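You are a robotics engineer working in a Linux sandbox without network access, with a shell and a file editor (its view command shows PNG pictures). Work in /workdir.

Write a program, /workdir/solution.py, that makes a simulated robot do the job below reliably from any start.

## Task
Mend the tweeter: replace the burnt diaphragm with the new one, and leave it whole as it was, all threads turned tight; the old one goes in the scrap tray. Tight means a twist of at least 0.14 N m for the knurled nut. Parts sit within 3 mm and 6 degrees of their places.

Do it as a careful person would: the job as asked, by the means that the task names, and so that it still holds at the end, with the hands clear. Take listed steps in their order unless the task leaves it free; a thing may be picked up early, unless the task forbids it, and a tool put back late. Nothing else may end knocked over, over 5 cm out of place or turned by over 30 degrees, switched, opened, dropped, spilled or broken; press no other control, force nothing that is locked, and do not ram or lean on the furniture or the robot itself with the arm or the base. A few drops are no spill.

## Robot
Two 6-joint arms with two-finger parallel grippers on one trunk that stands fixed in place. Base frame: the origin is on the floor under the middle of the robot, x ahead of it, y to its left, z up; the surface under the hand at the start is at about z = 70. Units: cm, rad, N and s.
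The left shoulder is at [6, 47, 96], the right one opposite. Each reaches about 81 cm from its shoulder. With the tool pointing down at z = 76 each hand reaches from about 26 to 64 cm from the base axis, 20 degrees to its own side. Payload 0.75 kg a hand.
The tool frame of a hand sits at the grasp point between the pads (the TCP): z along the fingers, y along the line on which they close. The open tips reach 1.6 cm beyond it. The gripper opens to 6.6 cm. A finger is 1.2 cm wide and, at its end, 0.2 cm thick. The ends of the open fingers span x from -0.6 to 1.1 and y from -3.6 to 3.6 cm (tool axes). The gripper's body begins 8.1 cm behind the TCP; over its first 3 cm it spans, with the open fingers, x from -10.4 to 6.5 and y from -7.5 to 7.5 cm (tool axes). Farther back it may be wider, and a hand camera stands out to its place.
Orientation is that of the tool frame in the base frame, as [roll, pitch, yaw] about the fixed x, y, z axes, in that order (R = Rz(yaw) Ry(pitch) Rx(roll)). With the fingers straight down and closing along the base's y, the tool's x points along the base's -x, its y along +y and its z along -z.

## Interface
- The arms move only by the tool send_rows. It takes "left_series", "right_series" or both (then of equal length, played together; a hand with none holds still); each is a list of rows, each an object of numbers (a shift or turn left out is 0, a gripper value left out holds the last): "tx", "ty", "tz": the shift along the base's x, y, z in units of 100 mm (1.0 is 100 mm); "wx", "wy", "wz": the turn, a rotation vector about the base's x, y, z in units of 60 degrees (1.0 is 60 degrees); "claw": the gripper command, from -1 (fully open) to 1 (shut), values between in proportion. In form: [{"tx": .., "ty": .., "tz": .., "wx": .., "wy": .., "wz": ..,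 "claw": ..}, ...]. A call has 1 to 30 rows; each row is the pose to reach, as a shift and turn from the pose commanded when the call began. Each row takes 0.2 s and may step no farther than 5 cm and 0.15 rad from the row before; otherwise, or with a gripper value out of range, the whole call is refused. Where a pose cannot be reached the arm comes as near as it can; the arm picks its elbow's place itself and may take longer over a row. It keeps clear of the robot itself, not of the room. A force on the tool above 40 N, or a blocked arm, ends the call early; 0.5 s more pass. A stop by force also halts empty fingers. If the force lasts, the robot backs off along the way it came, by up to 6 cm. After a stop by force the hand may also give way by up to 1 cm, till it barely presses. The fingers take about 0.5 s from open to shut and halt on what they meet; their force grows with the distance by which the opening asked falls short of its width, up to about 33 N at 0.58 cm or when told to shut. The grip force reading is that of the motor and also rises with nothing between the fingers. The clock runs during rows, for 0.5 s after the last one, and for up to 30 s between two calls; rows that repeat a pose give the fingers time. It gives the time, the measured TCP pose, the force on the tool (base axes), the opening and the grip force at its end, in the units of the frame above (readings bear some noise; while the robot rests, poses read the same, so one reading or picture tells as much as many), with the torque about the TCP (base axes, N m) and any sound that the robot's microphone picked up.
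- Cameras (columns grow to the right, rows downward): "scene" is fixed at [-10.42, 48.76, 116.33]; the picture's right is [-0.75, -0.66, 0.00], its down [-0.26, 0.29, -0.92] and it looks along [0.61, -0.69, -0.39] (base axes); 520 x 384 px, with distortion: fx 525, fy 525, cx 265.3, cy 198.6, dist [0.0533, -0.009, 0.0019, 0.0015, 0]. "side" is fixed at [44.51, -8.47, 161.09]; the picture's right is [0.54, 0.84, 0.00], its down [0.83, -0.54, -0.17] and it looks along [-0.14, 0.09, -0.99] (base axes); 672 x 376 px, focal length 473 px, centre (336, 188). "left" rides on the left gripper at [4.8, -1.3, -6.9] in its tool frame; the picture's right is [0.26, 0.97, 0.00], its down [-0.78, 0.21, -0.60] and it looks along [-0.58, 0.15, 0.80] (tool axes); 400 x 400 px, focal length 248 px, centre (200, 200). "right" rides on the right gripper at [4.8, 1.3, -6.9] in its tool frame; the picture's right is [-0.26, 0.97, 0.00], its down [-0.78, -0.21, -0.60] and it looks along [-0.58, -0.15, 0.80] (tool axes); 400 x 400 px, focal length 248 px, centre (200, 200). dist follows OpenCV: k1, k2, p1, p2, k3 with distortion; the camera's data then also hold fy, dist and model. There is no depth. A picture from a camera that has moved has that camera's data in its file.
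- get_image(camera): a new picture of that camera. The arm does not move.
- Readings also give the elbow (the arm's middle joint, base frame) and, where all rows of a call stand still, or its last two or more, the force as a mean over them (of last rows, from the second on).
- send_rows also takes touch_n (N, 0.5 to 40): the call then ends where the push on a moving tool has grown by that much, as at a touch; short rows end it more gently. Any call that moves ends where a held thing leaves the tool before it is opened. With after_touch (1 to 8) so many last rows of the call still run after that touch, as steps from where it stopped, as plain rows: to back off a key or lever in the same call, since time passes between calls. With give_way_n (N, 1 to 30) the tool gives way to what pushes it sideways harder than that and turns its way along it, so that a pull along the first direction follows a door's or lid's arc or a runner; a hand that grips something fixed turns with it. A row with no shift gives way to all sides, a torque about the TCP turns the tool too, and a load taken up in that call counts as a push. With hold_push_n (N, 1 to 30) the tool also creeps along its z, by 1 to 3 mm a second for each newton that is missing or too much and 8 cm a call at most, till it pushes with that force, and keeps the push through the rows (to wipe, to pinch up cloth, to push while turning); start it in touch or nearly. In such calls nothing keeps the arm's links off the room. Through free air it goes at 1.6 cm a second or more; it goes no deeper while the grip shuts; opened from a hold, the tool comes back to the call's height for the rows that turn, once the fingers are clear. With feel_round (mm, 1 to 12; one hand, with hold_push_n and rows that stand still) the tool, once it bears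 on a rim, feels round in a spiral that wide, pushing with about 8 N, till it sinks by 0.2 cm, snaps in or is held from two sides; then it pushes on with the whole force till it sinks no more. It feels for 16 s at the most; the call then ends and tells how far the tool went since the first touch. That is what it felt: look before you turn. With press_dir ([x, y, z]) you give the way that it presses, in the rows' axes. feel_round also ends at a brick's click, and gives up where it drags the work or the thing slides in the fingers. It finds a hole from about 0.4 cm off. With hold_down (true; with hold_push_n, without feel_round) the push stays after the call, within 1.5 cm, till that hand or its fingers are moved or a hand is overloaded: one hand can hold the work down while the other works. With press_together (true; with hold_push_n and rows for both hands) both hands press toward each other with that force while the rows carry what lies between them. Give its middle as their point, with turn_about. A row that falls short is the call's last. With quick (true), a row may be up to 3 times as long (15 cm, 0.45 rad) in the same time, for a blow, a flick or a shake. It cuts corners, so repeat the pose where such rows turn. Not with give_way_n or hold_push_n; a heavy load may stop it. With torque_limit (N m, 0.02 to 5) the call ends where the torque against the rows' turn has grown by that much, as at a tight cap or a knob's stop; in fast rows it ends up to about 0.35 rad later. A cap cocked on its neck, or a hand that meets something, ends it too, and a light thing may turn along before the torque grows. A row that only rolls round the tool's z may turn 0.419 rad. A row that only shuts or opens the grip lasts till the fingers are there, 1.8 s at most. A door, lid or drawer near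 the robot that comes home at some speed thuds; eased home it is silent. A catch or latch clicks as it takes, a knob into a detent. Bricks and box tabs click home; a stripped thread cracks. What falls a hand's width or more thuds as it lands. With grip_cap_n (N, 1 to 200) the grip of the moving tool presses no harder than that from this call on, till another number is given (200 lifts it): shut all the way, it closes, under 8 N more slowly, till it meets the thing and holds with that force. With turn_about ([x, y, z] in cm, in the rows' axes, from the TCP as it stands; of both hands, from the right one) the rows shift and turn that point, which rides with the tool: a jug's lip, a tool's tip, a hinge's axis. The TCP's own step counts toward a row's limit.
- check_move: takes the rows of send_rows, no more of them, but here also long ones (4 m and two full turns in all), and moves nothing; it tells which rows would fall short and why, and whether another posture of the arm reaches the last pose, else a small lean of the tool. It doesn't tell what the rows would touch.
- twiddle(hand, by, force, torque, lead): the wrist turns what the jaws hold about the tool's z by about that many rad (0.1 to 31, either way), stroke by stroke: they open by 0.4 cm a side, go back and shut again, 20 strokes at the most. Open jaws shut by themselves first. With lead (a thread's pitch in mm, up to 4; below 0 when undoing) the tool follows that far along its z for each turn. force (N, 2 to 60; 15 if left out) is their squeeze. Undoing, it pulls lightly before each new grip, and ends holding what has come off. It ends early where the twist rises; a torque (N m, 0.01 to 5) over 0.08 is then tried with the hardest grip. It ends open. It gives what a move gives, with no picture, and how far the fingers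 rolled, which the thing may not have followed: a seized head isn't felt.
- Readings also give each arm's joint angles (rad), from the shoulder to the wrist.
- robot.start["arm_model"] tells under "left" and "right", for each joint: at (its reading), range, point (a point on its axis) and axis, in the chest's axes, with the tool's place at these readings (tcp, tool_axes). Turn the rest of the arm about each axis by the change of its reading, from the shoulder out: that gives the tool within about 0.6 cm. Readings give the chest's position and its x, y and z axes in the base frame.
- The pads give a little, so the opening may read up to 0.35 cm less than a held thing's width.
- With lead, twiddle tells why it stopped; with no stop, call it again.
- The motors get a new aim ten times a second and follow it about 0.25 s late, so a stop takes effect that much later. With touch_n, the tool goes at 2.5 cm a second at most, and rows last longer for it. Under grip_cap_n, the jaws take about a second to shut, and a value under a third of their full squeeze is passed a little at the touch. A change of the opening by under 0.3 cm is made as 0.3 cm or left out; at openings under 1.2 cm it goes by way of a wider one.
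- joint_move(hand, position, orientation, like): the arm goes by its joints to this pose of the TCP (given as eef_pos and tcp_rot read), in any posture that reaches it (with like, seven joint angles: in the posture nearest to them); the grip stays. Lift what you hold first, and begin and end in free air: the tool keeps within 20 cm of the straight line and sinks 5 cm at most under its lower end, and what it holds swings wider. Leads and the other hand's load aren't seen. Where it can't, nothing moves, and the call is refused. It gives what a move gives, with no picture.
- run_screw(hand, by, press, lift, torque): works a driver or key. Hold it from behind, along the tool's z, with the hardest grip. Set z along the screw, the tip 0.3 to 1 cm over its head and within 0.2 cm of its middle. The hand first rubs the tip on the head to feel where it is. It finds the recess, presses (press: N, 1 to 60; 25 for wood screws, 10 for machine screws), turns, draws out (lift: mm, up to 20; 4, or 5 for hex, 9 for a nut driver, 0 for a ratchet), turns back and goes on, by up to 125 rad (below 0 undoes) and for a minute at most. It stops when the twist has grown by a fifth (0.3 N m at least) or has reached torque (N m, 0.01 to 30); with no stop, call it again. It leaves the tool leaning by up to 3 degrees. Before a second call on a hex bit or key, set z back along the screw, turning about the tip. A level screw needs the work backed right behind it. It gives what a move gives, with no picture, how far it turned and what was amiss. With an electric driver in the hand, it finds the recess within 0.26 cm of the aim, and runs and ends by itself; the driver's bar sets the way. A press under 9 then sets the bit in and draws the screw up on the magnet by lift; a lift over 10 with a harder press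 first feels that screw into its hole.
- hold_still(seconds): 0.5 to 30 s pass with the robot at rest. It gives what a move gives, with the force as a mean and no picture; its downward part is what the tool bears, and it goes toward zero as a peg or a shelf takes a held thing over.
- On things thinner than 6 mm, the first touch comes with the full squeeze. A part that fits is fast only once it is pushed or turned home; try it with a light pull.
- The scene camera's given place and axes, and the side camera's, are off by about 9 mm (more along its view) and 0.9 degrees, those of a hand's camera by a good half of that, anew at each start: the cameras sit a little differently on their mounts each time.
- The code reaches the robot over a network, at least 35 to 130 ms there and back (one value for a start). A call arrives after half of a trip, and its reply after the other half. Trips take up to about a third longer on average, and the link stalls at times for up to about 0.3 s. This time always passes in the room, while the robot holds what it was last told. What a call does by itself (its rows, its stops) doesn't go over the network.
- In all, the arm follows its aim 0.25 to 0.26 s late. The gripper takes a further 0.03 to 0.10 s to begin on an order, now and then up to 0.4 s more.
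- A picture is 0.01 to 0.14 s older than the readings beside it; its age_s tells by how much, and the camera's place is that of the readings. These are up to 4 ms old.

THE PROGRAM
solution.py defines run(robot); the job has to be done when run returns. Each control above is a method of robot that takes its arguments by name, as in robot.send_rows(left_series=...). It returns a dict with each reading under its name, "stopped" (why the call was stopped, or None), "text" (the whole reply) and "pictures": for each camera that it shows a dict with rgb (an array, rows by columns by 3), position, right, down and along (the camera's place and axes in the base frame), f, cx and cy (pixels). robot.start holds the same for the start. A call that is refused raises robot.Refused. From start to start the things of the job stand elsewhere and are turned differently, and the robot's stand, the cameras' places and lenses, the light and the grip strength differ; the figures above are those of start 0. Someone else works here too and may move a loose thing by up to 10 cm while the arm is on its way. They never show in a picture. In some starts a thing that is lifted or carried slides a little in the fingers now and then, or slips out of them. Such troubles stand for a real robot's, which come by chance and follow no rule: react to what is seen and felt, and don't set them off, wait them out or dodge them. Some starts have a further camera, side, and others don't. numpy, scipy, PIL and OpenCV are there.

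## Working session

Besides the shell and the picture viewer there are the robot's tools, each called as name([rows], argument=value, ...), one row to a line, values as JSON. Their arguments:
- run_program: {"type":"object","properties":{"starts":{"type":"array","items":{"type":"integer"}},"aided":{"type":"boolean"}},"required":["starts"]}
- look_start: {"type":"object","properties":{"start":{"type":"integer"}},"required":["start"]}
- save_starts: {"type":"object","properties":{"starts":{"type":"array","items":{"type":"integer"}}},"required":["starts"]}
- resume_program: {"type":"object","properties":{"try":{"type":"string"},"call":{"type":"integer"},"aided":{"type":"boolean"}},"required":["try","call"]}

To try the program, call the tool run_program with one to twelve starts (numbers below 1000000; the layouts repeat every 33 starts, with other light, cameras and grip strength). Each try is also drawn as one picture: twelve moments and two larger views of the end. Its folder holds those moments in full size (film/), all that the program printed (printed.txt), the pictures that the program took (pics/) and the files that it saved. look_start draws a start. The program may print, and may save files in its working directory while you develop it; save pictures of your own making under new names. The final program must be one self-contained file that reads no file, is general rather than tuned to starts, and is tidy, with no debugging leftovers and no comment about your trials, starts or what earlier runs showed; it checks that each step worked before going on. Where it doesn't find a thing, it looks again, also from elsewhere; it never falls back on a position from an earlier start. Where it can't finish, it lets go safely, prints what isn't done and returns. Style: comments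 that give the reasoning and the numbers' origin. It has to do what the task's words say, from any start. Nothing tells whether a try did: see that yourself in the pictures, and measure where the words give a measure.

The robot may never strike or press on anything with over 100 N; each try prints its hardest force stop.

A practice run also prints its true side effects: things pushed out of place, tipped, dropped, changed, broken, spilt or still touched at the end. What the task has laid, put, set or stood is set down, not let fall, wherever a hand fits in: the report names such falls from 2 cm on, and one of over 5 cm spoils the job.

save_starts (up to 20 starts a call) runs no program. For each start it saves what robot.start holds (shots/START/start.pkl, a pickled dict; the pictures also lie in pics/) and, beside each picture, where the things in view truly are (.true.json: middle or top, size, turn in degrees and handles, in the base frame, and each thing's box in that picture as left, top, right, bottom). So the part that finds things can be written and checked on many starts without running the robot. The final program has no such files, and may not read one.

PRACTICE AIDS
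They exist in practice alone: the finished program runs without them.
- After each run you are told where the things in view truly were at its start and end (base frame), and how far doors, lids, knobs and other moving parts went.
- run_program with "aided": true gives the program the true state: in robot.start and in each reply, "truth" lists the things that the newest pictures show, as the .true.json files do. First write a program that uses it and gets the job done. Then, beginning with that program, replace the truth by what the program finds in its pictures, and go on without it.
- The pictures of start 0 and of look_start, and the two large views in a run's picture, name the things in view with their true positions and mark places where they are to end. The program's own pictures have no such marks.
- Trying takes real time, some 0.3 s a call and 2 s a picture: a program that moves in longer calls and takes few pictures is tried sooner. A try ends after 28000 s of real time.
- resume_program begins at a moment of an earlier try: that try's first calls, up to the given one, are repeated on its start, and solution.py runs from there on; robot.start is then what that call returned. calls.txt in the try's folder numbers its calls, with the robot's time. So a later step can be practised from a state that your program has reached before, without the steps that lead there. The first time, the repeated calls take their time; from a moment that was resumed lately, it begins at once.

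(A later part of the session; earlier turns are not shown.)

```bash
cd /workdir && cat src/d_arm.py
```

```text
# ---------------------------------------------------------------- an arm

FULL_WIDTH = 6.6
LEAST_SLACK = 0.7      # cm short of full stretch, which leaves the elbow bent by 0.3 rad
SHOULDER, WRIST, ROLL = 1, [3, 4, 5], 5


def claw_for(width):
    return float(np.clip(1 - 2 * width / FULL_WIDTH, -1, 1))


class Arm:
    """One arm, moved by the true pose of its tool in the room.

    The readings are off by a steady error in each joint. Those errors, the robot's place
    in the room and the camera's seat on its mount are the state of a Kalman filter that
    each picture of the magnet improves. Friction leaves each joint a dead band; it is fed
    forward, and what is left is learned from the readings.
    """

    def __init__(self, robot, side):
        self.robot, self.side = robot, side
        self.sign = 1 if side == "left" else -1
        self.chain = Chain(robot.start, side)
        self.read(robot.start)
        self.command = self.chain.forward(self.q)
        self.aim = self.q.copy()
        # Joint errors, base shift and yaw, twist of the camera, lean of the arm's mount.
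        self.state = np.zeros(18)
        self.covariance = np.diag(np.r_[[0.035] * 6, 4.0, 4.0, 1.0, 0.06, [0.007] * 3, [0.4] * 3, 0.01, 0.01] ** 2)
        self.last_seen, self.fingers_seen = self.q.copy(), 0
        self.learned, self.kick = np.zeros((2, 6)), np.full(6, 0.005)
        s = -self.sign
        axes = np.array([[-0.256 * s, 0.967, 0], [-0.778, -0.207 * s, -0.597], [-0.578, -0.153 * s, 0.802]])
        self.nominal_mount = pose((4.8, 1.3 * s, -6.9), Rotation.from_matrix(axes.T).as_matrix())

    # ---- where the tool is

    def read(self, reply):
        """Joins the read angles and the read pose, whose angles scatter alike (0.6 mrad) and
        whose place scatters by 0.12 mm. The pose alone says little about a stretched elbow."""
        self.reply = reply
        q = np.array(reply[self.side + "_joint angles"])[self.chain.used]
        R = Rotation.from_euler("xyz", reply[self.side + "_tcp_rot"]).as_matrix()
        T, J = self.chain.forward(q, True)
        weight = np.repeat([1, 0.0006 / 0.012], 3)
        error = weight * np.r_[turn_vector(R @ T[:3, :3].T), reply[self.side + "_eef_pos"] - T[:3, 3]]
        J = J * weight[:, None]
        self.q = q + np.linalg.solve(J.T @ J + np.eye(6), J.T @ error)
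        self.width = float(reply[self.side + "_gripper_width"])

    def base(self, state=None):
        state = self.state if state is None else state
        return flat(*state[6:10]) @ turned(np.eye(4), (*state[16:], 0), self.chain.shoulder)

    def origin(self):
        """Where the robot stands in the room."""
        return self.state[6:9]

    def mount(self, state=None):
        state = self.state if state is None else state
        return twist(state[10:16]) @ self.nominal_mount

    def tool(self, state=None):
        state = self.state if state is None else state
        return self.base(state) @ self.chain.forward(self.q + state[:6])

    def camera(self, state=None):
        return self.tool(state) @ self.mount(state)

    def joints_for(self, T, near=None):
        near = self.q if near is None else near
        return self.chain.inverse(inv(self.base()) @ T, near + self.state[:6]) - self.state[:6]

    def slack(self, T):
        """How much farther the wrist could stretch at a pose, or at each of many."""
        wrist = T[..., :3, 3] - self.chain.hand * T[..., :3, 2]
        return self.chain.span - np.linalg.norm(wrist - apply(self.base(), self.chain.shoulder), axis=-1)

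    def roll_for(self, T):
        """How far the wrist is rolled, clockwise, at upright poses: it makes up the difference
        between the arm's heading and the tool's."""
        out = T[..., :2, 3] - apply(self.base(), self.chain.shoulder)[:2]
        return wrap(np.arctan2(out[..., 1], out[..., 0]) - np.arctan2(-T[..., 0, 1], T[..., 1, 1]))

    def within_reach(self, T, pivot=None):
        """Leans a pose, about its fingertips or a pivot, till the elbow stays a little bent."""
        pivot = apply(T, (0, 0, TIP)) if pivot is None else pivot
        axis = np.cross(pivot - apply(self.base(), self.chain.shoulder), UP)
        for _ in range(200):
            if self.slack(T) > LEAST_SLACK:
                break
            T = turned(T, 0.003 * axis / np.linalg.norm(axis), pivot)
        return T

    def jacobian(self, point):
        """How the joints turn the tool and shift one of its points, in the room."""
        T, J = self.chain.forward(self.q + self.state[:6], True)
        J[3:] += np.cross(J[:3].T, T[:3, :3] @ point).T
        R = self.base()[:3, :3]
        return np.vstack([R @ J[:3], R @ J[3:]])

    # ---- seeing

    def picture(self):
        picture = Picture(self.robot.get_image(camera=self.side)["pictures"][self.side])
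        picture.camera = self.camera()
        return picture

    def own_solids(self):
        return [apply(inv(self.mount()), solid) for solid in finger_solids(self.width)]

    def absorb(self, predict, fit_with, noise):
        """One step of the filter. predict gives a thing's pose in the camera's frame from a
        state; fit_with fits it to the picture from that pose and its covariance."""
        prior = predict(self.state)
        H = np.array([untwist(inv(prior) @ predict(self.state + 1e-5 * e)) / 1e-5 for e in np.eye(len(self.state))]).T
        S = H @ self.covariance @ H.T + noise
        fit = fit_with(prior, S)
        if fit is not None:
            gain = self.covariance @ H.T @ np.linalg.inv(S)
            self.state = self.state + gain @ untwist(inv(prior) @ fit.pose)
            self.covariance = self.covariance - gain @ (S - fit.covariance) @ gain.T
        return fit

    def see_fingers(self, picture):
        """Finds the camera's seat from the outlines of the fingers."""
        table = finger_edges(self.width)

        def fit_with(prior, S):
            fits = [picture.fit(lambda eye: table, prior, S, start=start, reaches=reaches)
                    for start, reaches in (
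                        (None, (4, 3, 2, 2)), (None, (25, 18, 12, 8, 5, 3, 2, 2)),
                        (picture.search(lambda eye: table, [prior], None, 30), (12, 8, 5, 3, 2, 2)))]
            best = max(fits, key=lambda fit: fit.share)
            return best if best.share > 0.7 else None

        fit = self.absorb(lambda state: inv(self.mount(state)), fit_with, spread(2e-4, 0.003))
        self.fingers_seen += fit is not None
        return fit

    def doubt_magnet(self):
        """Work on the tweeter may shift it by 1 mm and turn it by a degree between its cleats."""
        swing = 0.015 * np.array([-self.state[7], self.state[6], 0, 1])
        self.covariance[6:10, 6:10] += np.outer(swing, swing) + np.diag([0.08, 0.08, 0, 0]) ** 2

    def see_magnet(self, picture, solids):
        """Corrects the arm's place from the magnet's edges; solids (room) may hide them."""
        # The links sag a little differently in each posture.
        moved = min(np.abs(self.q - self.last_seen)[:5].max(), 0.5)
        self.covariance[:6, :6] += np.eye(6) * (0.0003 + 0.004 * moved) ** 2

        def hidden_at(T):
            return picture.mask(self.own_solids() + [apply(T, solid) for solid in solids])

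        def fit_with(prior, S):
            J = picture.trace(magnet_edges, prior, None)[3]
            if len(J) < 20:
                return None
            doubt = float(np.sqrt(np.einsum("pi,ij,pj->p", J, S, J).max()))
            start = prior
            if doubt > 2.5:
                starts = [prior @ flat(0, 0, z, yaw) for z in (0, -0.8, 0.8, -1.6, 1.6)
                          for yaw in (0, -0.04, 0.04, -0.08, 0.08)][:25 if doubt > 6 else 1]
                start = picture.search(magnet_edges, starts, picture.mask(self.own_solids()),
                                       2 * int(min(1.5 * doubt, 25)))
                start = picture.fit(magnet_edges, prior, S, hidden_at(start), start, (8, 6, 4)).pose
            fit = picture.fit(magnet_edges, prior, S, hidden_at(start), start, (4, 3, 2, 2))
            return fit if fit.share > 0.75 and fit.count >= 20 else None

        # The read pose itself scatters by about 0.25 mm and 0.5 mrad.
        fit = self.absorb(lambda state: inv(self.camera(state)), fit_with, spread(5e-4, 0.025))
        if fit is not None:
            self.last_seen = self.q.copy()
            picture.camera = inv(fit.pose)
        return fit

    # ---- moving

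    def band(self, q):
        """By how much each joint's command must lead it to turn it backward and forward.
        Measured with test moves; the shoulder's grows with the weight that it carries."""
        reach = np.linalg.norm((self.chain.forward(q)[:3, 3] - self.chain.shoulder)[:2])
        middle = np.array([0.5, -0.55 * reach, -4, 1, -1, 0])
        half = np.array([2.5, 9 + 0.245 * reach, 8, 3, 4, 3])
        return np.array([middle - half, middle + half]) / 1000 + self.learned

    def send(self, rows, end, **options):
        """Sends rows that end at a commanded pose. A stop leaves the command at a pose that
        no reading tells, so it is then set anew, to where the arm rests."""
        self.read(self.robot.send_rows(**{self.side + "_series": rows}, **options))
        self.command = end
        if not self.reply["stopped"]:
            return True
        self.reset_command(self.chain.forward(self.q + self.band(self.q).mean(axis=0)))
        return False

    def play(self, aims, claw=None, **options):
        """Sends joint aims as rows, adding rows where a step would be too long."""
        poses, last = [], self.command
        for aim in aims:
            T = self.chain.forward(aim)
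            step = untwist(inv(last) @ T)
            count = max(1, int(np.ceil(max(np.linalg.norm(step[:3]) / 0.145, np.linalg.norm(step[3:]) / 4.8))))
            poses += [between(last, T, k / count) for k in range(1, count + 1)]
            last = T
        for first in range(0, len(poses), 30):
            rows = []
            for T in poses[first:first + 30]:
                shift = (T[:3, 3] - self.command[:3, 3]) / 10
                spin = turn_vector(T[:3, :3] @ self.command[:3, :3].T) / (np.pi / 3)
                row = dict(zip(("tx", "ty", "tz", "wx", "wy", "wz"), map(float, np.r_[shift, spin])))
                if claw is not None:
                    row["claw"] = float(claw)
                rows.append(row)
            if not self.send(rows, T, **options):
                return False
        self.aim = np.array(aims[-1])
        return True

    def roll(self, *steps, pace=0.41, **options):
        """Works the wrist's roll and the jaws alone. Each step is an angle to roll to
        (clockwise from above, by pace a row) and an opening that the jaws take first."""
        rows, first = [], self.chain.clockwise * self.aim[ROLL]
        angle = first
        for goal, width in steps:
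            for at in np.linspace(angle, goal, int(np.ceil(abs(goal - angle) / pace)) + 1):
                spin = self.command[:3, 2] * (at - first) / (np.pi / 3)
                rows.append(dict(zip(("wx", "wy", "wz", "claw"), map(float, np.r_[spin, claw_for(width)]))))
            angle = goal
        self.aim[ROLL] = self.chain.clockwise * angle
        return self.send(rows, self.command @ pose(R=turn(UP * (angle - first))), **options)

    def rolled(self):
        return self.chain.clockwise * self.q[ROLL]

    def twist_felt(self):
        """The torque that resists a clockwise roll."""
        return -float(self.chain.forward(self.q)[:3, 2] @ self.reply[self.side + "_wrist_torque"])

    def reset_command(self, T):
        """Goes to a pose of the base frame by joint_move, which leaves the command known."""
        like = np.zeros(7)
        self.aim = self.chain.inverse(T, self.q)
        like[self.chain.used] = self.aim
        self.read(self.robot.joint_move(hand=self.side, position=T[:3, 3].tolist(), like=like.tolist(),
                                        orientation=Rotation.from_matrix(T[:3, :3]).as_euler("xyz").tolist()))
        self.command = T

    def follow(self, path, claw=None, free=True):
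        """Leads the joints along a path, each from the side of its band that it goes to."""
        before = self.q.copy()
        points = np.array([before] + list(path))
        way, aims = np.zeros(6), []
        for k in range(1, len(points)):
            # A joint turns round only for more than its stick-slip of some 2 mrad.
            ahead = points[min(k + 2, len(points) - 1)] - points[k - 1]
            way = np.where(np.abs(ahead) > 0.002, np.sign(ahead), way)
            band = self.band(points[k])
            aims.append(points[k] + band.mean(axis=0) + way * (band[1] - band[0]) / 2)
        if not self.play(aims + aims[-1:], claw):
            return False
        if free:
            for j in np.flatnonzero(way):
                miss = points[-1, j] - self.q[j]
                if way[j] * (self.q[j] - before[j]) > 0.003 or way[j] * miss > 0.003:
                    self.learned[int(way[j] > 0), j] += 0.5 * np.clip(miss, -0.015, 0.015)
                    self.learned[int(way[j] < 0), j] += 0.2 * np.clip(miss, -0.015, 0.015)
            self.learned = np.clip(self.learned, -0.025, 0.025)
        return True

    def route(self, goals, speed):
        """Joint angles along straight lines through these poses, by speed cm a row."""
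        path, start, q = [], self.tool(), self.q
        for goal in map(self.within_reach, goals):
            end = q
            for share in (0.5, 1):
                end = self.joints_for(between(start, goal, share), end)
            detour = np.eye(6)[ROLL] * (wrap(end[ROLL]) - end[ROLL])
            count = int(np.ceil(max(np.linalg.norm(goal[:3, 3] - start[:3, 3]) / speed,
                                    np.abs(end + detour - q).max() / 0.13, 1)))
            for share in np.arange(1, count + 1) / count:
                q = self.joints_for(self.within_reach(between(start, goal, share)), q)
                path.append(q + share * detour)
            # A repeated row keeps the lagging arm from cutting the corner.
            path.append(path[-1])
            start, q = goal, path[-1]
        return path[:-1]

    def sweep(self, start, goal):
        """Poses, about 1 cm or 0.15 rad apart, that the tool passes between two."""
        rolls = self.roll_for(np.array([start, goal]))
        detour = rolls[1] - rolls[0] - wrap(rolls[1] - rolls[0])
        count = int(max(np.linalg.norm((goal - start)[:3, 3]), abs(rolls[1] - rolls[0]) / 0.15)) + 2
        return [between(start, goal, share) @ flat(0, 0, 0, share * detour) for share in np.linspace(0, 1, count)]

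    def move(self, *goals, speed=2.5, claw=None, free=True):
        return self.follow(self.route(goals, speed), claw, free)

    def nudge(self, change):
        """Turns joints by a few mrad. A short kick breaks the static friction; after it each
        command rests in the middle of its band, where the joint doesn't creep."""
        band = self.band(self.q)
        half = (band[1] - band[0]) / 2
        goal, way = self.q + change, np.sign(change)
        rest = goal + band.mean(axis=0)
        self.play([rest + way * (half + self.kick), rest + way * half * 0.6])
        self.kick = np.clip(self.kick + 0.6 * way * (goal - self.q), -0.003, 0.012)

    def miss(self, goal, point, landing):
        """The turn and shift that a point of the tool lacks. With a landing height it is
        judged where the shoulder alone would bring it down to that height."""
        T = self.tool()
        at, wanted = apply(T, point), apply(goal, point)
        if landing is not None:
            arc = self.jacobian(point)[3:, SHOULDER]
            at[:2] += arc[:2] / arc[2] * (landing - at[2])
        return np.r_[turn_vector(goal[:3, :3] @ T[:3, :3].T), wanted - at]

    def settle(self, goal, point=(0, 0, TIP), side=0.07, height=0.15, yaw=0.03, landing=None, tries=16):
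        """Brings a point of the tool to its place at goal, within these bounds. The whole arm
        comes to some mm; the wrist, whose friction is least, does the rest."""
        point = np.array(point, float)
        goal = self.within_reach(goal, apply(goal, point))
        for _ in range(tries):
            miss = self.miss(goal, point, landing)
            off = np.linalg.norm(miss[3:5])
            if abs(miss[5]) > height or np.linalg.norm(miss[:2]) > 0.03 or off > 0.45:
                aside = self.miss(goal, point, None)[3:] - miss[3:]
                self.move(shifted(goal, -aside), speed=0.8)
            elif off > side or abs(miss[2]) > yaw:
                J = self.jacobian(point)[[2, 3, 4]][:, WRIST]
                change = np.zeros(6)
                change[WRIST] = np.linalg.solve(J, miss[[2, 3, 4]])
                least = np.array([0.6 * side / self.chain.hand] * 2 + [0.6 * yaw])
                change[WRIST] *= np.abs(change[WRIST]) > least
                self.nudge(change)
            else:
                return True
        return False

    def sink(self, depth, point=(0, 0, TIP)):
        """Lowers the tool by the shoulder alone, along an arc that miss() foresees."""
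        band = self.band(self.q)
        change = -depth / self.jacobian(np.array(point, float))[5, SHOULDER]
        first = self.q + band.mean(axis=0)
        first[SHOULDER] = self.q[SHOULDER] + band[1, SHOULDER]
        count = max(2, int(depth / 0.2))
        self.play([first + np.eye(6)[SHOULDER] * change * min(k / count, 1) for k in range(count + 2)])

    def rest(self, width=None):
        """Takes all push off the joints, so that the arm stays where it is; may set the opening."""
        rest = self.q + self.band(self.q).mean(axis=0)
        self.play([rest] * (1 if width is None else 3), None if width is None else claw_for(width))

    def land(self, goal):
        """Lowers what is held till it bears: the soft arm then stays above its aim, and
        pushes with some 15 N for each cm."""
        for depth in (0.25, 0.5, 0.75):
            self.move(raised(goal, -depth), speed=0.3, free=False)
            if self.tool()[2, 3] > goal[2, 3] - depth + 0.22:
                return
```

```bash
cd /workdir && cat src/e_room.py
```

```text
# ---------------------------------------------------------------- the things and the room

class Kind:
    """The shape of a thing, with its frame in the middle of its foot, and how it is held."""

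    def __init__(self, half, corner, height, edges, colour, dome=0.0, hold=0.0):
        self.half, self.corner, self.height = np.array(half), corner, height
        self.edges, self.colour, self.top = edges, colour, height + dome
        self.round = half[0] == half[1]
        self.outline = rounded(half, corner, 0.5)[0] if not self.round else circle(corner, 16)[0]
        self.solids = [prism(self.outline, 0.0, height)]
        self.foot = lifted(np.r_[self.outline, 0.5 * self.outline[::3], [(0, 0)]], 0.0)
        if dome:
            self.solids.append(np.r_[lifted(circle(1.9, 12)[0], height), lifted(circle(0.9, 12)[0], self.top)])
        self.hold = hold                    # the fingertips' height above its foot
        self.width = 2 * half[0]
        self.opening = self.width + 1.15    # the arm comes down within 3 mm of its aim
        self.grasps, self.costs = map(np.array, zip(*self.ways_to_hold()))

    def ways_to_hold(self):
        """Tool poses in its frame, with a cost for each. A flat part is held across its
        width, its middle at the middle of the pads; a lean about the line on which they close
        gains reach and leaves them flat on its sides."""
        tips = UP * self.hold
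        if self.round:
            return [(downward(tips + UP * TIP, yaw), 0.0) for yaw in np.arange(12) * np.pi / 6]
        return [(turned(downward(tips + UP * TIP, yaw) @ pose((-0.3, 0, 0)), (lean, 0, 0), tips), 15 * abs(lean))
                for yaw in (np.pi / 2, -np.pi / 2) for lean in (0, 0.08, -0.08, 0.16, -0.16, 0.26, -0.26, 0.36, -0.36)]


NUT = Kind((NUT_RADIUS, NUT_RADIUS), NUT_RADIUS, NUT_HEIGHT, nut_edges, like_brass, hold=0.35)
COVER = Kind(PART_HALF, PART_CORNER, COVER_HEIGHT, cover_edges, like_black, hold=0.45)
NEW = Kind(PART_HALF, PART_CORNER, FLANGE, diaphragm_edges, like_red, dome=0.8, hold=0.2)
BURNT = Kind(PART_HALF, PART_CORNER, FLANGE, diaphragm_edges, like_brown, dome=0.8, hold=0.2)
TRAY = Kind(TRAY_HALF, TRAY_CORNER, TRAY_HEIGHT, tray_edges, like_yellow)

STUDS, ASIDE, IN_TRAY, HELD = "on the studs", "aside", "in the tray", "in the hand"


class Thing:
    def __init__(self, name, kind, seat=None, place=ASIDE):
        self.name, self.kind, self.seat, self.place = name, kind, seat, place
        self.rest = seat if place == STUDS else None    # its pose when no hand has it
        self.arm = self.grasp = self.grip = None        # else the arm, the grasp, its pose in the tool
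        self.last = np.eye(4)                           # where it was before it was lost
        self.tight = False

    @property
    def pose(self):
        return self.arm.tool() @ self.grip if self.place == HELD else self.rest

    def lies(self, T, place):
        self.rest, self.place, self.arm, self.grip = T, place, None, None

    def lose(self):
        self.last = self.last if self.pose is None else self.pose
        self.lies(None, ASIDE)

    def is_seated(self):
        """Within the task's 3 mm and 6 degrees of its place on the studs."""
        return (self.place == STUDS and np.abs((self.rest - self.seat)[:3, 3]).max() < 0.3
                and (self.kind.round or abs(wrap(yaw_of(self.rest), np.pi)) < 0.1))


def on_board(x, y):
    return (x > BOARD_FRONT) & (np.abs(y) < BOARD_SIDE)


class Room:
    """What stands where, and what follows from that for seeing and for moving."""

    def __init__(self):
        self.tray = Thing("scrap tray", TRAY)
        self.new = Thing("new diaphragm", NEW, flat(0, 0, STEEL_TOP))
        self.burnt = Thing("burnt diaphragm", BURNT, flat(0, 0, STEEL_TOP), STUDS)
        self.cover = Thing("cover", COVER, flat(0, 0, STEEL_TOP + FLANGE), STUDS)
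        self.nuts = [Thing(name, NUT, flat(0, y, STEEL_TOP + FLANGE + COVER_HEIGHT), STUDS)
                     for name, y in (("right nut", -STUD_Y), ("left nut", STUD_Y))]
        self.things = [self.tray, self.new, self.burnt, self.cover] + self.nuts
        self.taken = []     # spots where something unseen was in the way

    def known(self, skip=()):
        return [thing for thing in self.things if thing.pose is not None and thing not in skip]

    def solids(self, skip=(), above=-np.inf, magnet=True):
        """Convex pieces of all that reaches above a height, and so may hide what lies there."""
        solids = [prism(circle(STUD_RADIUS + 0.05, 8, (0, y))[0], STEEL_TOP, STUD_TOP) for y in (-STUD_Y, STUD_Y)]
        if magnet:
            solids += [prism(circle(MAGNET_RADIUS, 24)[0], PLATE_TOP, STEEL_TOP),
                       prism(rounded((CLEAT_HALF, CLEAT_HALF), 2.5, 1.0)[0], 0.0, CLEAT_TOP)]
        solids += [apply(thing.pose, solid) for thing in self.known(skip) for solid in thing.kind.solids]
        return [np.c_[solid[:, :2], np.maximum(solid[:, 2], above)] for solid in solids
                if solid[:, 2].max() > above + 0.2]

    def gap(self, points, base, skip=(), tweeter=True):
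        """The least distance from each set of points to anything in the room."""
        x, z = points[..., 0], points[..., 2]
        gap = (LEAFLET_FOOT + LEAFLET_LEAN * z - x) / np.hypot(1, LEAFLET_LEAN) - 0.5
        # The robot's own platform ends at x = 18.4 and z = 83.5 of its frame.
        gap = np.minimum(gap, np.maximum(x - base[0] - 18.4, z - base[2] - 83.5) - 0.5)
        boxes = [(thing.pose, thing.kind.half, thing.kind.corner, thing.kind.top)
                 for thing in self.known(skip) if thing.place != HELD and (tweeter or thing.place != STUDS)]
        if tweeter:
            boxes += [(np.eye(4), (CLEAT_HALF, CLEAT_HALF), 2.5, CLEAT_TOP),
                      (np.eye(4), (MAGNET_RADIUS, MAGNET_RADIUS), MAGNET_RADIUS, STEEL_TOP),
                      (np.eye(4), (STUD_RADIUS, STUD_Y + STUD_RADIUS), 0.0, STUD_TOP)]
        for T, half, corner, top in boxes:
            local = apply(inv(T), points)
            gap = np.minimum(gap, np.maximum(outside(local, half, corner), local[..., 2] - top))
        return gap.min(axis=-1)

    def is_at(self, thing, place):
        if place == STUDS:
            return thing.is_seated() and (thing.tight or thing.kind is not NUT)
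        if place == IN_TRAY and thing.place != HELD:
            foot = apply(inv(self.tray.pose) @ thing.pose, thing.kind.foot)
            return outside(foot, TRAY_HALF, TRAY_CORNER).max() < 0.2 and foot[:, 2].max() < 2 * TRAY_FLOOR + 0.4
        return thing.place in (ASIDE, IN_TRAY)

    def lying_at(self, thing, x, y, yaw):
        """The pose and kind of place of a thing that lies there: in the tray, on the board
        or on the table."""
        if thing is not self.tray and self.tray.pose is not None:
            if outside(apply(inv(self.tray.pose), (x, y, 0)), TRAY_HALF, TRAY_CORNER) < 0:
                return flat(x, y, TRAY_FLOOR, yaw), IN_TRAY
        return flat(x, y, 0.0 if on_board(x, y) else -BOARD_HEIGHT, yaw), ASIDE

    def strain(self, arm, thing, poses, place):
        """A cost for holding a thing at each pose with each of its grasps: infinite where the
        arm can't, else rising as its reach, its wrist's range or the room runs short."""
        tools = np.asarray(poses)[None] @ thing.kind.grasps[:, None]
        slack = arm.slack(tools)
        points = hand_points(thing.kind.opening) @ tools[..., :3, :3].swapaxes(-1, -2) + tools[..., None, :3, 3]
        gap = self.gap(points, arm.origin(), [thing, self.tray] if place == IN_TRAY else [thing], place != STUDS)
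        roll = np.abs(arm.roll_for(tools))
        cost = (thing.kind.costs[:, None] + 0.8 * np.maximum(3 - slack, 0) ** 2 + 4 * np.maximum(1.2 - gap, 0) ** 2
                + 0.1 * roll ** 2)
        # A lean of 5 degrees, which the pads and the soft wrist still bear, gains the last 1.8 cm.
        return np.where((slack > LEAST_SLACK - 1.8) & (gap > 0.0) & (roll < 2.85), cost, np.inf)

    def free_spots(self, thing, base):
        """Poses on the bare board, and a cost for each: near the tweeter is best, with room
        for fingers round the neighbours."""
        yaws = [0.0] if thing.kind.round else np.arange(12) * np.pi / 6
        poses = np.array([flat(x, y, 0, yaw) for x in np.arange(BOARD_FRONT, LEAFLET_FOOT, 0.8)
                          for y in np.arange(-BOARD_SIDE, BOARD_SIDE, 1.0) for yaw in yaws])
        points = thing.kind.foot @ poses[:, :3, :3].swapaxes(1, 2) + poses[:, None, :3, 3]
        rim = np.minimum(points[..., 0] - BOARD_FRONT, BOARD_SIDE - np.abs(points[..., 1])).min(axis=1)
        gap = self.gap(points, base, [thing])
        cost = 0.1 * np.linalg.norm(poses[:, :2, 3], axis=1) + np.maximum(2.5 - gap, 0) ** 2 + np.maximum(1.5 - rim, 0) ** 2
        free = (gap > 0.85) & (rim > 0.3)
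        for spot in self.taken:
            cost += 10 * np.maximum(10 - np.linalg.norm(poses[:, :2, 3] - spot, axis=1), 0)
        return poses[free], cost[free]

    def targets(self, thing, place):
        """The poses that a thing may take in the tray or on the studs."""
        if place == IN_TRAY:
            return [self.tray.pose @ flat(0, 0, TRAY_FLOOR, yaw) for yaw in np.arange(4) * np.pi / 2]
        # The cover goes back the way round that it was; the diaphragm's ends are alike.
        turns = 12 if thing.kind.round else 1 if thing is self.cover else 2
        return [thing.seat @ flat(0, 0, 0, yaw) for yaw in np.arange(turns) * 2 * np.pi / turns]

    def plan(self, arms, thing, place):
        """The arm, grasp, target and kind of place for a thing's next move. Where no arm
        reaches both ends well, it is first laid on a spot that both arms reach."""
        def strains(poses, at):
            return np.array([self.strain(arm, thing, poses, at) for arm in arms])

        relay = 3.0
        taking = strains([thing.pose], thing.place)
        if thing.place == HELD:
            taking[:] = np.inf
            taking[arms.index(thing.arm), thing.grasp] = 0
        final = STUDS if place == ASIDE else place
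        targets = self.targets(thing, final)
        ending = strains(targets, final)
        ways = [] if place == ASIDE else [(taking + ending, targets, final)]
        if place == ASIDE or ways[0][0].min() > relay:
            spots, cost = self.free_spots(thing, arms[0].origin())
            if len(spots):
                there = strains(spots, ASIDE)
                onward = (there + ending.min(axis=2, keepdims=True)).min(axis=(0, 1))
                if place == ASIDE and min(arm.slack(downward(UP * 6, 0)) for arm in arms) < 2:
                    # One arm barely reaches the tweeter: keep the strip that both reach free.
                    shared = np.min([arm.slack(spots @ downward(UP * 2, 0)) for arm in arms], axis=0)
                    cost = cost + 1.5 * np.clip(shared + 4, 0, 4)
                ways.append((taking + there + onward + cost + relay, spots, ASIDE))
        total, poses, at = min(ways, key=lambda way: way[0].min(), default=(np.array(np.inf), None, None))
        if not np.isfinite(total.min()):
            raise Trouble(f"no hand can bring the {thing.name} {place}")
        a, g, p = np.unravel_index(total.argmin(), total.shape)
        return arms[a], g, poses[p], at
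```

```bash
cd /workdir && cat src/f_job.py
```

```text
# ---------------------------------------------------------------- the job

BOARD_Z = 71.2         # the board lies on a table at about 70; the pictures refine this
STROKE = 2.85          # rad to either side; the wrist's range is 3.05
NUT_FREE = 0.45        # cm that a nut climbs, in about six turns, before it comes off
SHUT = 0.0
TIGHT = 0.14           # N m, from the task


class Job:
    def __init__(self, robot):
        self.arms = [Arm(robot, "right"), Arm(robot, "left")]
        self.room = Room()
        self.working = None

    # ---- seeing

    def look(self, arm):
        picture = arm.picture()
        if arm.fingers_seen < 2 and not self.held_by(arm) and arm.see_fingers(picture):
            picture.camera = arm.camera()
        # From low down and far aside the magnet shows only as a corner, which misleads.
        x, y, z = arm.tool()[:3, 3]
        picture.magnet = arm.see_magnet(picture, self.room.solids(magnet=False)) if np.hypot(x, y) < z + 2 else None
        return picture

    def hidden(self, arm, picture, skip, height):
        solids = [apply(inv(picture.camera), solid) for solid in self.room.solids(skip, height)]
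        return picture.mask(arm.own_solids() + solids)

    def measure(self, arm, picture, thing, expected, doubt, turns=(0.0,), span=0.0, shown=0.3, met=0.6):
        """Fits a thing near an expected pose and gives its pose in the room. None unless so
        large a share of its outline is shown, and so large a share of that is met."""
        kind = thing.kind
        prior = inv(picture.camera) @ expected
        if prior[2, 3] < 3:
            return None
        inside = self.room.lying_at(thing, *expected[:2, 3], 0.0)[1] == IN_TRAY
        hidden = self.hidden(arm, picture, [thing] + [self.room.tray] * inside, expected[2, 3] + kind.height)
        fits = [picture.fit(kind.edges, prior, doubt, hidden, None, (5, 4, 3, 2, 2))]
        if span and fits[0].share < 0.8:
            start = picture.search(kind.edges, [prior @ flat(0, 0, 0, yaw) for yaw in turns], hidden,
                                   2 * int(span * picture.f / prior[2, 3] / 2 + 1))
            fits.append(picture.fit(kind.edges, prior, doubt, hidden, start, (6, 4, 3, 2, 2)))
        fit = max(fits, key=lambda fit: fit.share * fit.count)
        if fit.share < met or fit.count < shown * len(kind.edges(inv(prior)[:3, 3])):
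            return None
        return picture.camera @ fit.pose

    def measure_lying(self, arm, picture, thing, expected, **shares):
        """The height is measured too, since the arm knows its own only to some 3 mm away
        from the magnet."""
        doubt = spread((0.01, 0.01, 0.002 if thing.kind.round else 0.2), (1, 1, 0.2))
        turns = (0.0,) if thing.kind.round else (0, 0.12, -0.12)
        T = self.measure(arm, picture, thing, expected, doubt, turns, 1.2, **shares)
        return None if T is None else flat(*T[:3, 3], yaw_of(T))

    def see_lying(self, arm, picture, thing, **shares):
        """Measures a thing that lies about where it was last seen."""
        T = self.measure_lying(arm, picture, thing, thing.pose, **shares)
        if T is None:
            raise Lost(thing, "is not where it was")
        thing.rest = T

    def held_by(self, arm):
        return [thing for thing in self.room.things if thing.arm is arm]

    def feel_held(self, thing):
        if thing.arm.width < thing.kind.width - 0.7:
            raise Lost(thing, "has slipped out of the fingers")

    def see_held(self, thing):
        """Measures how a thing sits in the fingers. They centre it; it may slide between them
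        and swing about the line on which they close."""
        arm = thing.arm
        self.feel_held(thing)
        picture = self.look(arm)
        R = np.kron(np.eye(2), thing.grip[:3, :3])
        doubt = R.T @ spread((0.01, 0.05, 0.002 if thing.kind.round else 0.03), (0.3, 0.06, 0.15)) @ R
        T = self.measure(arm, picture, thing, picture.camera @ inv(arm.mount()) @ thing.grip, doubt, span=0.8)
        if T is not None:
            thing.grip = arm.mount() @ inv(picture.camera) @ T
        return T is not None

    # ---- searching

    def overview(self, arm):
        return self.view(arm, (-3, 8 * arm.sign, 0), 32, -0.25 * arm.sign, FULL_WIDTH)

    def locate(self, arm):
        """Finds the tweeter from high above the table. Till then the room's frame is the base's."""
        self.take_turn(arm)
        for x, y, yaw in ((29, 6, -0.25), (34, 0, -0.25), (27, 14, 0.0), (36, 12, 0.2), (26, -4, -0.5)):
            at = (x, y * arm.sign, BOARD_Z + 28)
            for width in (2.6, FULL_WIDTH):
                arm.move(turned(downward(at, yaw * arm.sign), (0, -0.17, 0), at), speed=3.5, claw=claw_for(width))
                picture = arm.picture()
                arm.see_fingers(picture)
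            picture.camera = arm.camera()
            top = TopView(picture, picture.mask(arm.own_solids()), (20, 58), (-28, 28), BOARD_Z + 2)
            state, covariance = arm.state.copy(), arm.covariance.copy()
            for spot in top.spots((PLATE_HALF, PLATE_HALF), 1.0, like_tweeter, top.seen):
                for turn_by in (0.0, 0.2, -0.2):
                    arm.state[6:10] = *-turn(UP * turn_by) @ (*spot[:2], BOARD_Z), turn_by
                    fit = arm.see_magnet(picture, self.room.solids(magnet=False))
                    if fit is not None and fit.share > 0.85:
                        break
                    arm.state, arm.covariance = state.copy(), covariance.copy()
                else:
                    continue
                # A drawing in the leaflet could pass in one picture, but not in two.
                if self.overview(arm).magnet is not None:
                    return
                arm.state, arm.covariance = state, covariance
                break
        raise Trouble("the tweeter can't be found")

    def spots(self, arm, picture, thing):
        """The poses and places where a picture shows a thing's colour and outline."""
        kind, room = thing.kind, self.room
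        # Brass and the tray are much the same colour; any other part may be seen in the tray.
        skip = [thing] if kind is NUT else [thing, room.tray]
        top = TopView(picture, self.hidden(arm, picture, skip, 0.0), (BOARD_FRONT - 6, LEAFLET_FOOT),
                      (-BOARD_SIDE - 6, BOARD_SIDE + 6), kind.height)
        spots = top.spots(kind.half, kind.corner, kind.colour, on_board(top.grid[..., 0], top.grid[..., 1]))
        # Its two ends look alike: take it to have turned as little as may be.
        before = yaw_of(thing.last)
        return [room.lying_at(thing, x, y, before + wrap(yaw - before, np.pi)) for x, y, yaw in spots]

    def pick_out(self, arm, picture, thing):
        """Takes the first spot in a picture whose edges are the thing's too. True if there is one."""
        for guess, place in self.spots(arm, picture, thing):
            T = self.measure_lying(arm, picture, thing, guess, shown=0.65, met=0.75)
            if T is not None:
                thing.lies(T, place)
                return True
        return False

    def see_from_above(self, thing):
        point = thing.pose[:3, 3]
        arm = self.nearest_arm(point)
        self.see_lying(arm, self.view(arm, point, 16, 0.0, FULL_WIDTH), thing)

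    def nearest_arm(self, point):
        return max(self.arms, key=lambda arm: arm.slack(downward(point, 0)))

    def find(self, thing):
        """Searches for a thing: where it was last, from high up, and then all over the board."""
        last = thing.last[:3, 3]
        if thing.seat is not None and last[2] > STEEL_TOP / 2 and np.hypot(*last[:2]) < 2 * MAGNET_RADIUS:
            arm = self.nearest_arm(thing.seat[:3, 3])
            picture = self.view(arm, thing.seat[:3, 3], 10, 0.0, FULL_WIDTH)
            for rise in (0.0, NUT_FREE):
                seat = raised(thing.seat, rise)
                T = self.measure(arm, picture, thing, seat, spread(0.02, (0.1, 0.1, 0.15)), met=0.75)
                if T is not None:
                    thing.lies(flat(*T[:3, 3], yaw_of(T)), STUDS)
                    return
        points = [(x, y, 0) for x in (-9, 1) for y in (-20, -10, 0, 10, 20) if (x, y) != (1, 0)]
        points.sort(key=lambda point: np.linalg.norm(point - last))
        views = [((np.clip(last[0], BOARD_FRONT, 2), last[1], 0), 20, 0.0)]
        views += [((-3, 8 * sign, 0), 32, -0.25 * sign) for sign in ((1, -1) if last[1] > 0 else (-1, 1))]
        views += [(point, 14, yaw) for yaw in (0.0, 0.6) for point in points]
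        for point, height, yaw in views:
            arm = self.nearest_arm(point)
            if self.pick_out(arm, self.view(arm, point, height, yaw, FULL_WIDTH), thing):
                return
        raise Trouble(f"the {thing.name} can't be found")

    def survey(self):
        """Learns each arm's errors from views of the magnet, and finds the tray and the new part."""
        for arm in self.arms:
            arm.reset_command(self.home(arm))
        for arm in self.arms:
            self.locate(arm)
            views = ((14, 0.0, 3.3), (8, 1.2 * arm.sign, FULL_WIDTH), (8, -0.9 * arm.sign, 5.9))
            if not any([self.view(arm, (0, 0, 4), *view).magnet for view in views]):
                raise Trouble("the tweeter doesn't look from near as it did from above")
            picture = self.overview(arm)
            for thing in (self.room.tray, self.room.new):
                if thing.pose is None:
                    self.pick_out(arm, picture, thing)

    # ---- moving

    def home(self, arm):
        return downward((30, 30 * arm.sign, BOARD_Z + 26), 0)

    def take_turn(self, arm):
        """Only one hand is over the board at a time."""
        if self.working not in (None, arm):
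            self.travel(self.working, self.working.base() @ self.home(self.working))
        self.working = arm

    def back_off(self):
        """Lifts the working hand straight up from among things that may have shifted."""
        arm = self.working
        if arm is not None and arm.tool()[2, 3] < STUD_TOP + 3:
            arm.move(raised(arm.tool(), 3), speed=0.8)

    def travel(self, arm, goal, width=None):
        """Goes to a pose by the lowest way that clears everything; an empty hand may set its opening."""
        start, goal = arm.tool(), arm.within_reach(goal)
        held = self.held_by(arm)
        width = None if held else width
        points = hand_points(max(arm.width, width or 0))
        for thing in held:
            points = np.r_[points, apply(thing.grip, thing.kind.foot)]
        # Anything loose may have been moved into a longer way; the tray is the tallest.
        floor = TRAY_HEIGHT + 0.6 if np.linalg.norm((goal - start)[:2, 3]) > 3 else -np.inf
        for height in np.arange(min(start[2, 3], goal[2, 3], 31), 32, 0.5):
            first, last = (arm.within_reach(raised(T, max(height - T[2, 3], 0))) for T in (start, goal))
            way = np.array([apply(T, points) for T in arm.sweep(first, last)])
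            if way[..., 2].min() > floor and self.room.gap(way, arm.origin()).min() > 0.8:
                break
        goals = [T for T, other in ((first, start), (last, goal)) if T[2, 3] - other[2, 3] > 0.2] + [goal]
        arm.move(*goals, speed=1.5 if held else 3.5, claw=None if width is None else claw_for(width))
        for thing in held:
            self.feel_held(thing)

    def view(self, arm, point, height, yaw, width=None):
        """Looks at a point from a height above it."""
        self.take_turn(arm)
        point = np.array(point, float)
        # The fingers leave the upper half of the picture free; its middle looks 15 degrees ahead.
        T = downward(point + UP * height, yaw) @ pose((0.27 * (height + 6.9) - 4.8, 0, 0))
        self.travel(arm, arm.within_reach(T, point), width)
        return self.look(arm)

    # ---- taking things

    def approach(self, arm, thing, grasp):
        """Brings the open fingers round a thing, looking on the way. False if it has moved
        so far that the grasp must be planned anew."""
        self.take_turn(arm)
        planned = thing.pose
        top = STUD_TOP - planned[2, 3] if thing.place == STUDS else thing.kind.top
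        clear = top + 0.9 - thing.kind.hold
        for _ in range(3):
            aimed = thing.pose
            self.travel(arm, raised(aimed @ grasp, clear), thing.kind.opening)
            picture = self.look(arm)
            if thing.place == STUDS:
                break
            self.see_lying(arm, picture, thing)
            if np.abs(untwist(inv(planned) @ thing.pose) * [0, 0, 5, 1, 1, 0]).max() > 1.0:
                return False
            if np.linalg.norm((thing.pose - aimed)[:2, 3]) < 0.4:
                break
        goal = thing.pose @ grasp
        arm.settle(raised(goal, clear), side=0.2, height=0.4, yaw=0.05)
        arm.move(goal, speed=0.8)
        arm.settle(goal, side=0.15, height=0.15, yaw=0.04)
        picture = self.look(arm)
        if thing.place != STUDS:
            self.see_lying(arm, picture, thing)
        arm.settle(thing.pose @ grasp, side=0.08 if thing.kind.round else 0.15, height=0.15, yaw=0.04)
        return True

    def grip(self, arm, thing):
        arm.rest(SHUT)
        if abs(arm.width - thing.kind.width + 0.15) > 0.35:
            arm.rest(thing.kind.opening)
            raise Lost(thing, "is not between the fingers")

    def take(self, arm, thing, grasp):
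        """Grips a thing, or unscrews it, and lifts it straight up till it is clear."""
        on_studs = thing.place == STUDS
        if thing.kind is NUT and on_studs:
            self.unscrew(arm, thing)
        else:
            self.grip(arm, thing)
        if on_studs:
            for each in self.arms:
                each.doubt_magnet()
        if thing.kind is NUT:
            # A nut is round, so its frame may be taken to have turned with the hand.
            thing.rest = flat(*thing.rest[:3, 3], yaw_of(arm.tool() @ inv(NUT.grasps[grasp])))
        clear = STUD_TOP + 0.8 - thing.pose[2, 3] if on_studs else 1.2
        thing.grip = inv(arm.tool()) @ thing.pose
        thing.grip[1, 3] = 0
        thing.arm, thing.grasp, thing.place = arm, grasp, HELD
        arm.move(raised(arm.tool(), clear), speed=0.4, free=False)
        self.see_held(thing)

    # ---- leaving things

    def lower(self, thing, target, end, speed):
        """Lowers what is held to a height over a pose by steps, so that whatever it meets gets
        only a light push. False if it is held up on the way."""
        for _ in range(8):
            before = thing.pose[2, 3] - target[2, 3]
            aim = before - 1.0 if before > end + 1.3 else end
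            thing.arm.move(raised(target, aim) @ inv(thing.grip), speed=speed, free=False)
            self.feel_held(thing)
            if aim == end:
                return True
            if thing.pose[2, 3] - target[2, 3] > before - 0.3:
                break
        return False

    def release(self, thing, T, place):
        """Lets go, rises clear of the thing and sees that it lies as meant."""
        arm = thing.arm
        arm.rest(thing.kind.opening)
        thing.lies(T, place)
        clear = STUD_TOP + 0.9 - T[2, 3] if place == STUDS else 3.0 if place == IN_TRAY else thing.kind.top + 0.8
        arm.move(raised(arm.tool(), clear), speed=0.8)
        self.see_lying(arm, self.look(arm), thing)

    def set_down(self, thing, target, place):
        """Sets a thing down on the board or in the tray, unless something is in the way."""
        arm = thing.arm
        above = raised(target, TRAY_HEIGHT + 0.7)
        self.travel(arm, above @ inv(thing.grip))
        self.see_held(thing)
        arm.settle(above @ inv(thing.grip), side=0.3, height=0.5, yaw=0.05, tries=6)
        if self.lower(thing, target, 0.5, 0.6):
            arm.land(target @ inv(thing.grip))
            self.feel_held(thing)
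            # The lowest thing that could lie in the way is 0.9 cm high.
            if thing.pose[2, 3] < target[2, 3] + 0.7:
                return self.release(thing, flat(*thing.pose[:2, 3], target[2, 3], yaw_of(thing.pose)), place)
        if place == IN_TRAY:
            raise Lost(self.room.tray, "is not under the hand")
        print(f"Something lies where the {thing.name} was to go.")
        self.room.taken.append(target[:2, 3])
        self.back_off()

    def into_tray(self, thing, target):
        """The part in the hand hides most of the tray, so it is looked at before and after too."""
        arm, tray = thing.arm, self.room.tray
        self.travel(arm, raised(target, 8) @ inv(thing.grip))
        planned = tray.pose
        self.see_lying(arm, self.look(arm), tray, shown=0.1)
        if np.linalg.norm((tray.pose - planned)[:2, 3]) < 0.8:
            self.set_down(thing, target, IN_TRAY)
            self.see_from_above(tray)

    def onto_studs(self, thing, target):
        """Brings a part's holes over the studs and lowers it as far as it goes. The holes
        leave 1 mm of play; a part that lands on a stud's end is lifted and aimed again."""
        arm = thing.arm
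        above = raised(target, STUD_TOP + 0.45 - target[2, 3])
        stop = raised(target, NUT_FREE if thing.kind is NUT else 0)
        self.travel(arm, raised(above, 0.5) @ inv(thing.grip))
        for _ in range(8):
            for side in (0.15, 0.06, 0.06):
                self.see_held(thing)
                arm.settle(above @ inv(thing.grip), thing.grip[:3, 3], side, 0.25,
                           1 if thing.kind.round else 0.012, landing=STUD_TOP, tries=10)
            for _ in range(3):
                before = thing.pose[2, 3]
                arm.sink(before - STUD_TOP + 0.55, thing.grip[:3, 3])
                if thing.pose[2, 3] < STUD_TOP - 0.3 or thing.pose[2, 3] > before - 0.06:
                    break
            self.see_held(thing)
            if thing.pose[2, 3] < STUD_TOP - 0.15 and tilt_of(thing.pose) < 0.12 and self.lower(thing, stop, -0.25, 0.25):
                self.see_held(thing)
                if thing.pose[2, 3] < stop[2, 3] + 0.2:
                    return
            arm.move(raised(above, 0.3) @ inv(thing.grip), speed=0.4, free=False)
        raise Trouble(f"the {thing.name} doesn't go onto the studs")

    # ---- the nuts

    def regrip(self, arm, nut, angle, climbed):
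        """Opens, rolls the wrist back for a stroke and grips a nut anew. The arm's command is
        left alone while it is near enough, for the joints creep after each new one."""
        arm.roll((angle, nut.kind.opening))
        tips = nut.seat[:3, 3] + UP * (0.45 + 0.8 * climbed)
        for _ in range(4):
            miss = tips - apply(arm.tool(), (0, 0, TIP))
            if abs(miss[2]) < 0.25 and np.linalg.norm(miss[:2]) < 0.25:
                break
            arm.settle(downward(tips + UP * TIP, yaw_of(arm.tool())), side=0.12, height=0.18, yaw=1, tries=8)
            arm.rest()
        arm.roll((angle, SHUT))
        self.feel_nut(arm, nut)

    def feel_nut(self, arm, nut):
        if abs(arm.width - nut.kind.width) > 0.4:
            arm.rest(nut.kind.opening)
            raise Lost(nut, "is not between the fingers")

    def unscrew(self, arm, nut):
        """Turns a nut off its thread; a light pull after each late stroke tells when."""
        arm.rest()
        for stroke in range(16):
            climbed = min(0.07 * stroke, NUT_FREE)
            self.regrip(arm, nut, STROKE, climbed)
            arm.roll((-STROKE, SHUT))
            self.feel_nut(arm, nut)
            if stroke >= 6:
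                before = arm.tool()
                arm.move(raised(before, 0.5), free=False)
                risen = arm.tool()[2, 3] - before[2, 3]
                if risen > 0.25:
                    nut.rest = raised(nut.seat, NUT_FREE + risen)
                    return
                arm.rest()
        raise Trouble(f"the {nut.name} doesn't come off")

    def tighten(self, arm, nut):
        """Turns a nut in small steps and reads the twist after each. True once it is tight.
        The wrist's friction and the noise each make up to 0.03 N m of a reading, so it must
        be well over TIGHT; a weak grip that creeps on the knurl is given three goes."""
        for enough in (0.26, 0.22, 0.19):
            angle = min(arm.rolled(), STROKE - 1.3)
            self.regrip(arm, nut, angle, 0.0)
            twists, best = [0.0], 0.0
            for step in range(1, 17):
                if not arm.roll((angle + 0.08 * step, SHUT)):
                    break
                twists.append(arm.twist_felt())
                best = max(best, np.mean(twists[-2:]))
                # Fingers that slip on the knurl walk off it within a radian.
                if best > 0.26 or np.sum(np.array(twists) > TIGHT) > 8:
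                    break
            arm.rest(nut.kind.opening)
            if best > enough or best < 0.12:
                return best > enough
        return False

    def screw_down(self, arm, nut):
        """Starts a nut that is held against its thread, runs it down and tightens it."""
        nut.lies(nut.seat, STUDS)
        for stroke in range(24):
            if stroke:
                self.regrip(arm, nut, -STROKE, max(NUT_FREE - 0.07 * stroke, 0))
            if stroke in (1, 11, 12):
                # The first stroke may be too short to catch the thread; by the 11th it has missed.
                arm.move(raised(arm.tool(), -0.2), free=False)
            # The stop comes 0.25 s late, so the strokes slow down where the seat is due.
            ran = arm.roll((STROKE, SHUT), pace=0.41 if stroke < 6 else 0.25, torque_limit=0.1)
            if stroke in (0, 1, 11, 12) or not ran:
                arm.rest(nut.kind.opening)
            if not ran and self.tighten(arm, nut):
                arm.move(raised(arm.tool(), 2.0))
                self.see_lying(arm, self.look(arm), nut)
                nut.tight = nut.rest[2, 3] < nut.seat[2, 3] + 0.25
                return
        raise Trouble(f"the {nut.name} doesn't come tight")

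    # ---- the steps

    def advance(self, thing, place):
        """Takes the next step in bringing a thing to a place."""
        arm, grasp, target, at = self.room.plan(self.arms, thing, place)
        if thing.place != HELD:
            if at == IN_TRAY:
                self.see_from_above(self.room.tray)
            if not self.approach(arm, thing, thing.kind.grasps[grasp]):
                return
            if thing.kind is NUT and thing.place == place == STUDS:
                self.grip(arm, thing)
                self.screw_down(arm, thing)
            else:
                self.take(arm, thing, grasp)
            return
        self.take_turn(arm)
        if at == STUDS:
            self.onto_studs(thing, target)
            if thing.kind is NUT:
                self.screw_down(arm, thing)
            else:
                self.release(thing, target, STUDS)
        elif at == IN_TRAY:
            self.into_tray(thing, target)
        else:
            self.set_down(thing, target, ASIDE)

    def bring(self, thing, place):
        """Brings a thing to a place, and finds again whatever is lost on the way."""
        for _ in range(20):
            try:
                for each in self.room.things:
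                    if each.pose is None:
                        self.find(each)
                if self.room.is_at(thing, place):
                    return
                self.advance(thing, place)
            except Lost as news:
                print(f"Looking again: {news}.")
                self.back_off()
                if thing.place == HELD and news.thing is not thing:
                    # A search takes an empty hand.
                    self.bring(thing, ASIDE)
                news.thing.lose()
        raise Trouble(f"the {thing.name} couldn't be brought {place}")

    def steps(self):
        room = self.room
        return [(nut, ASIDE) for nut in room.nuts] + [
            (room.cover, ASIDE), (room.burnt, IN_TRAY), (room.new, STUDS), (room.cover, STUDS)] + [
            (nut, STUDS) for nut in room.nuts]
```

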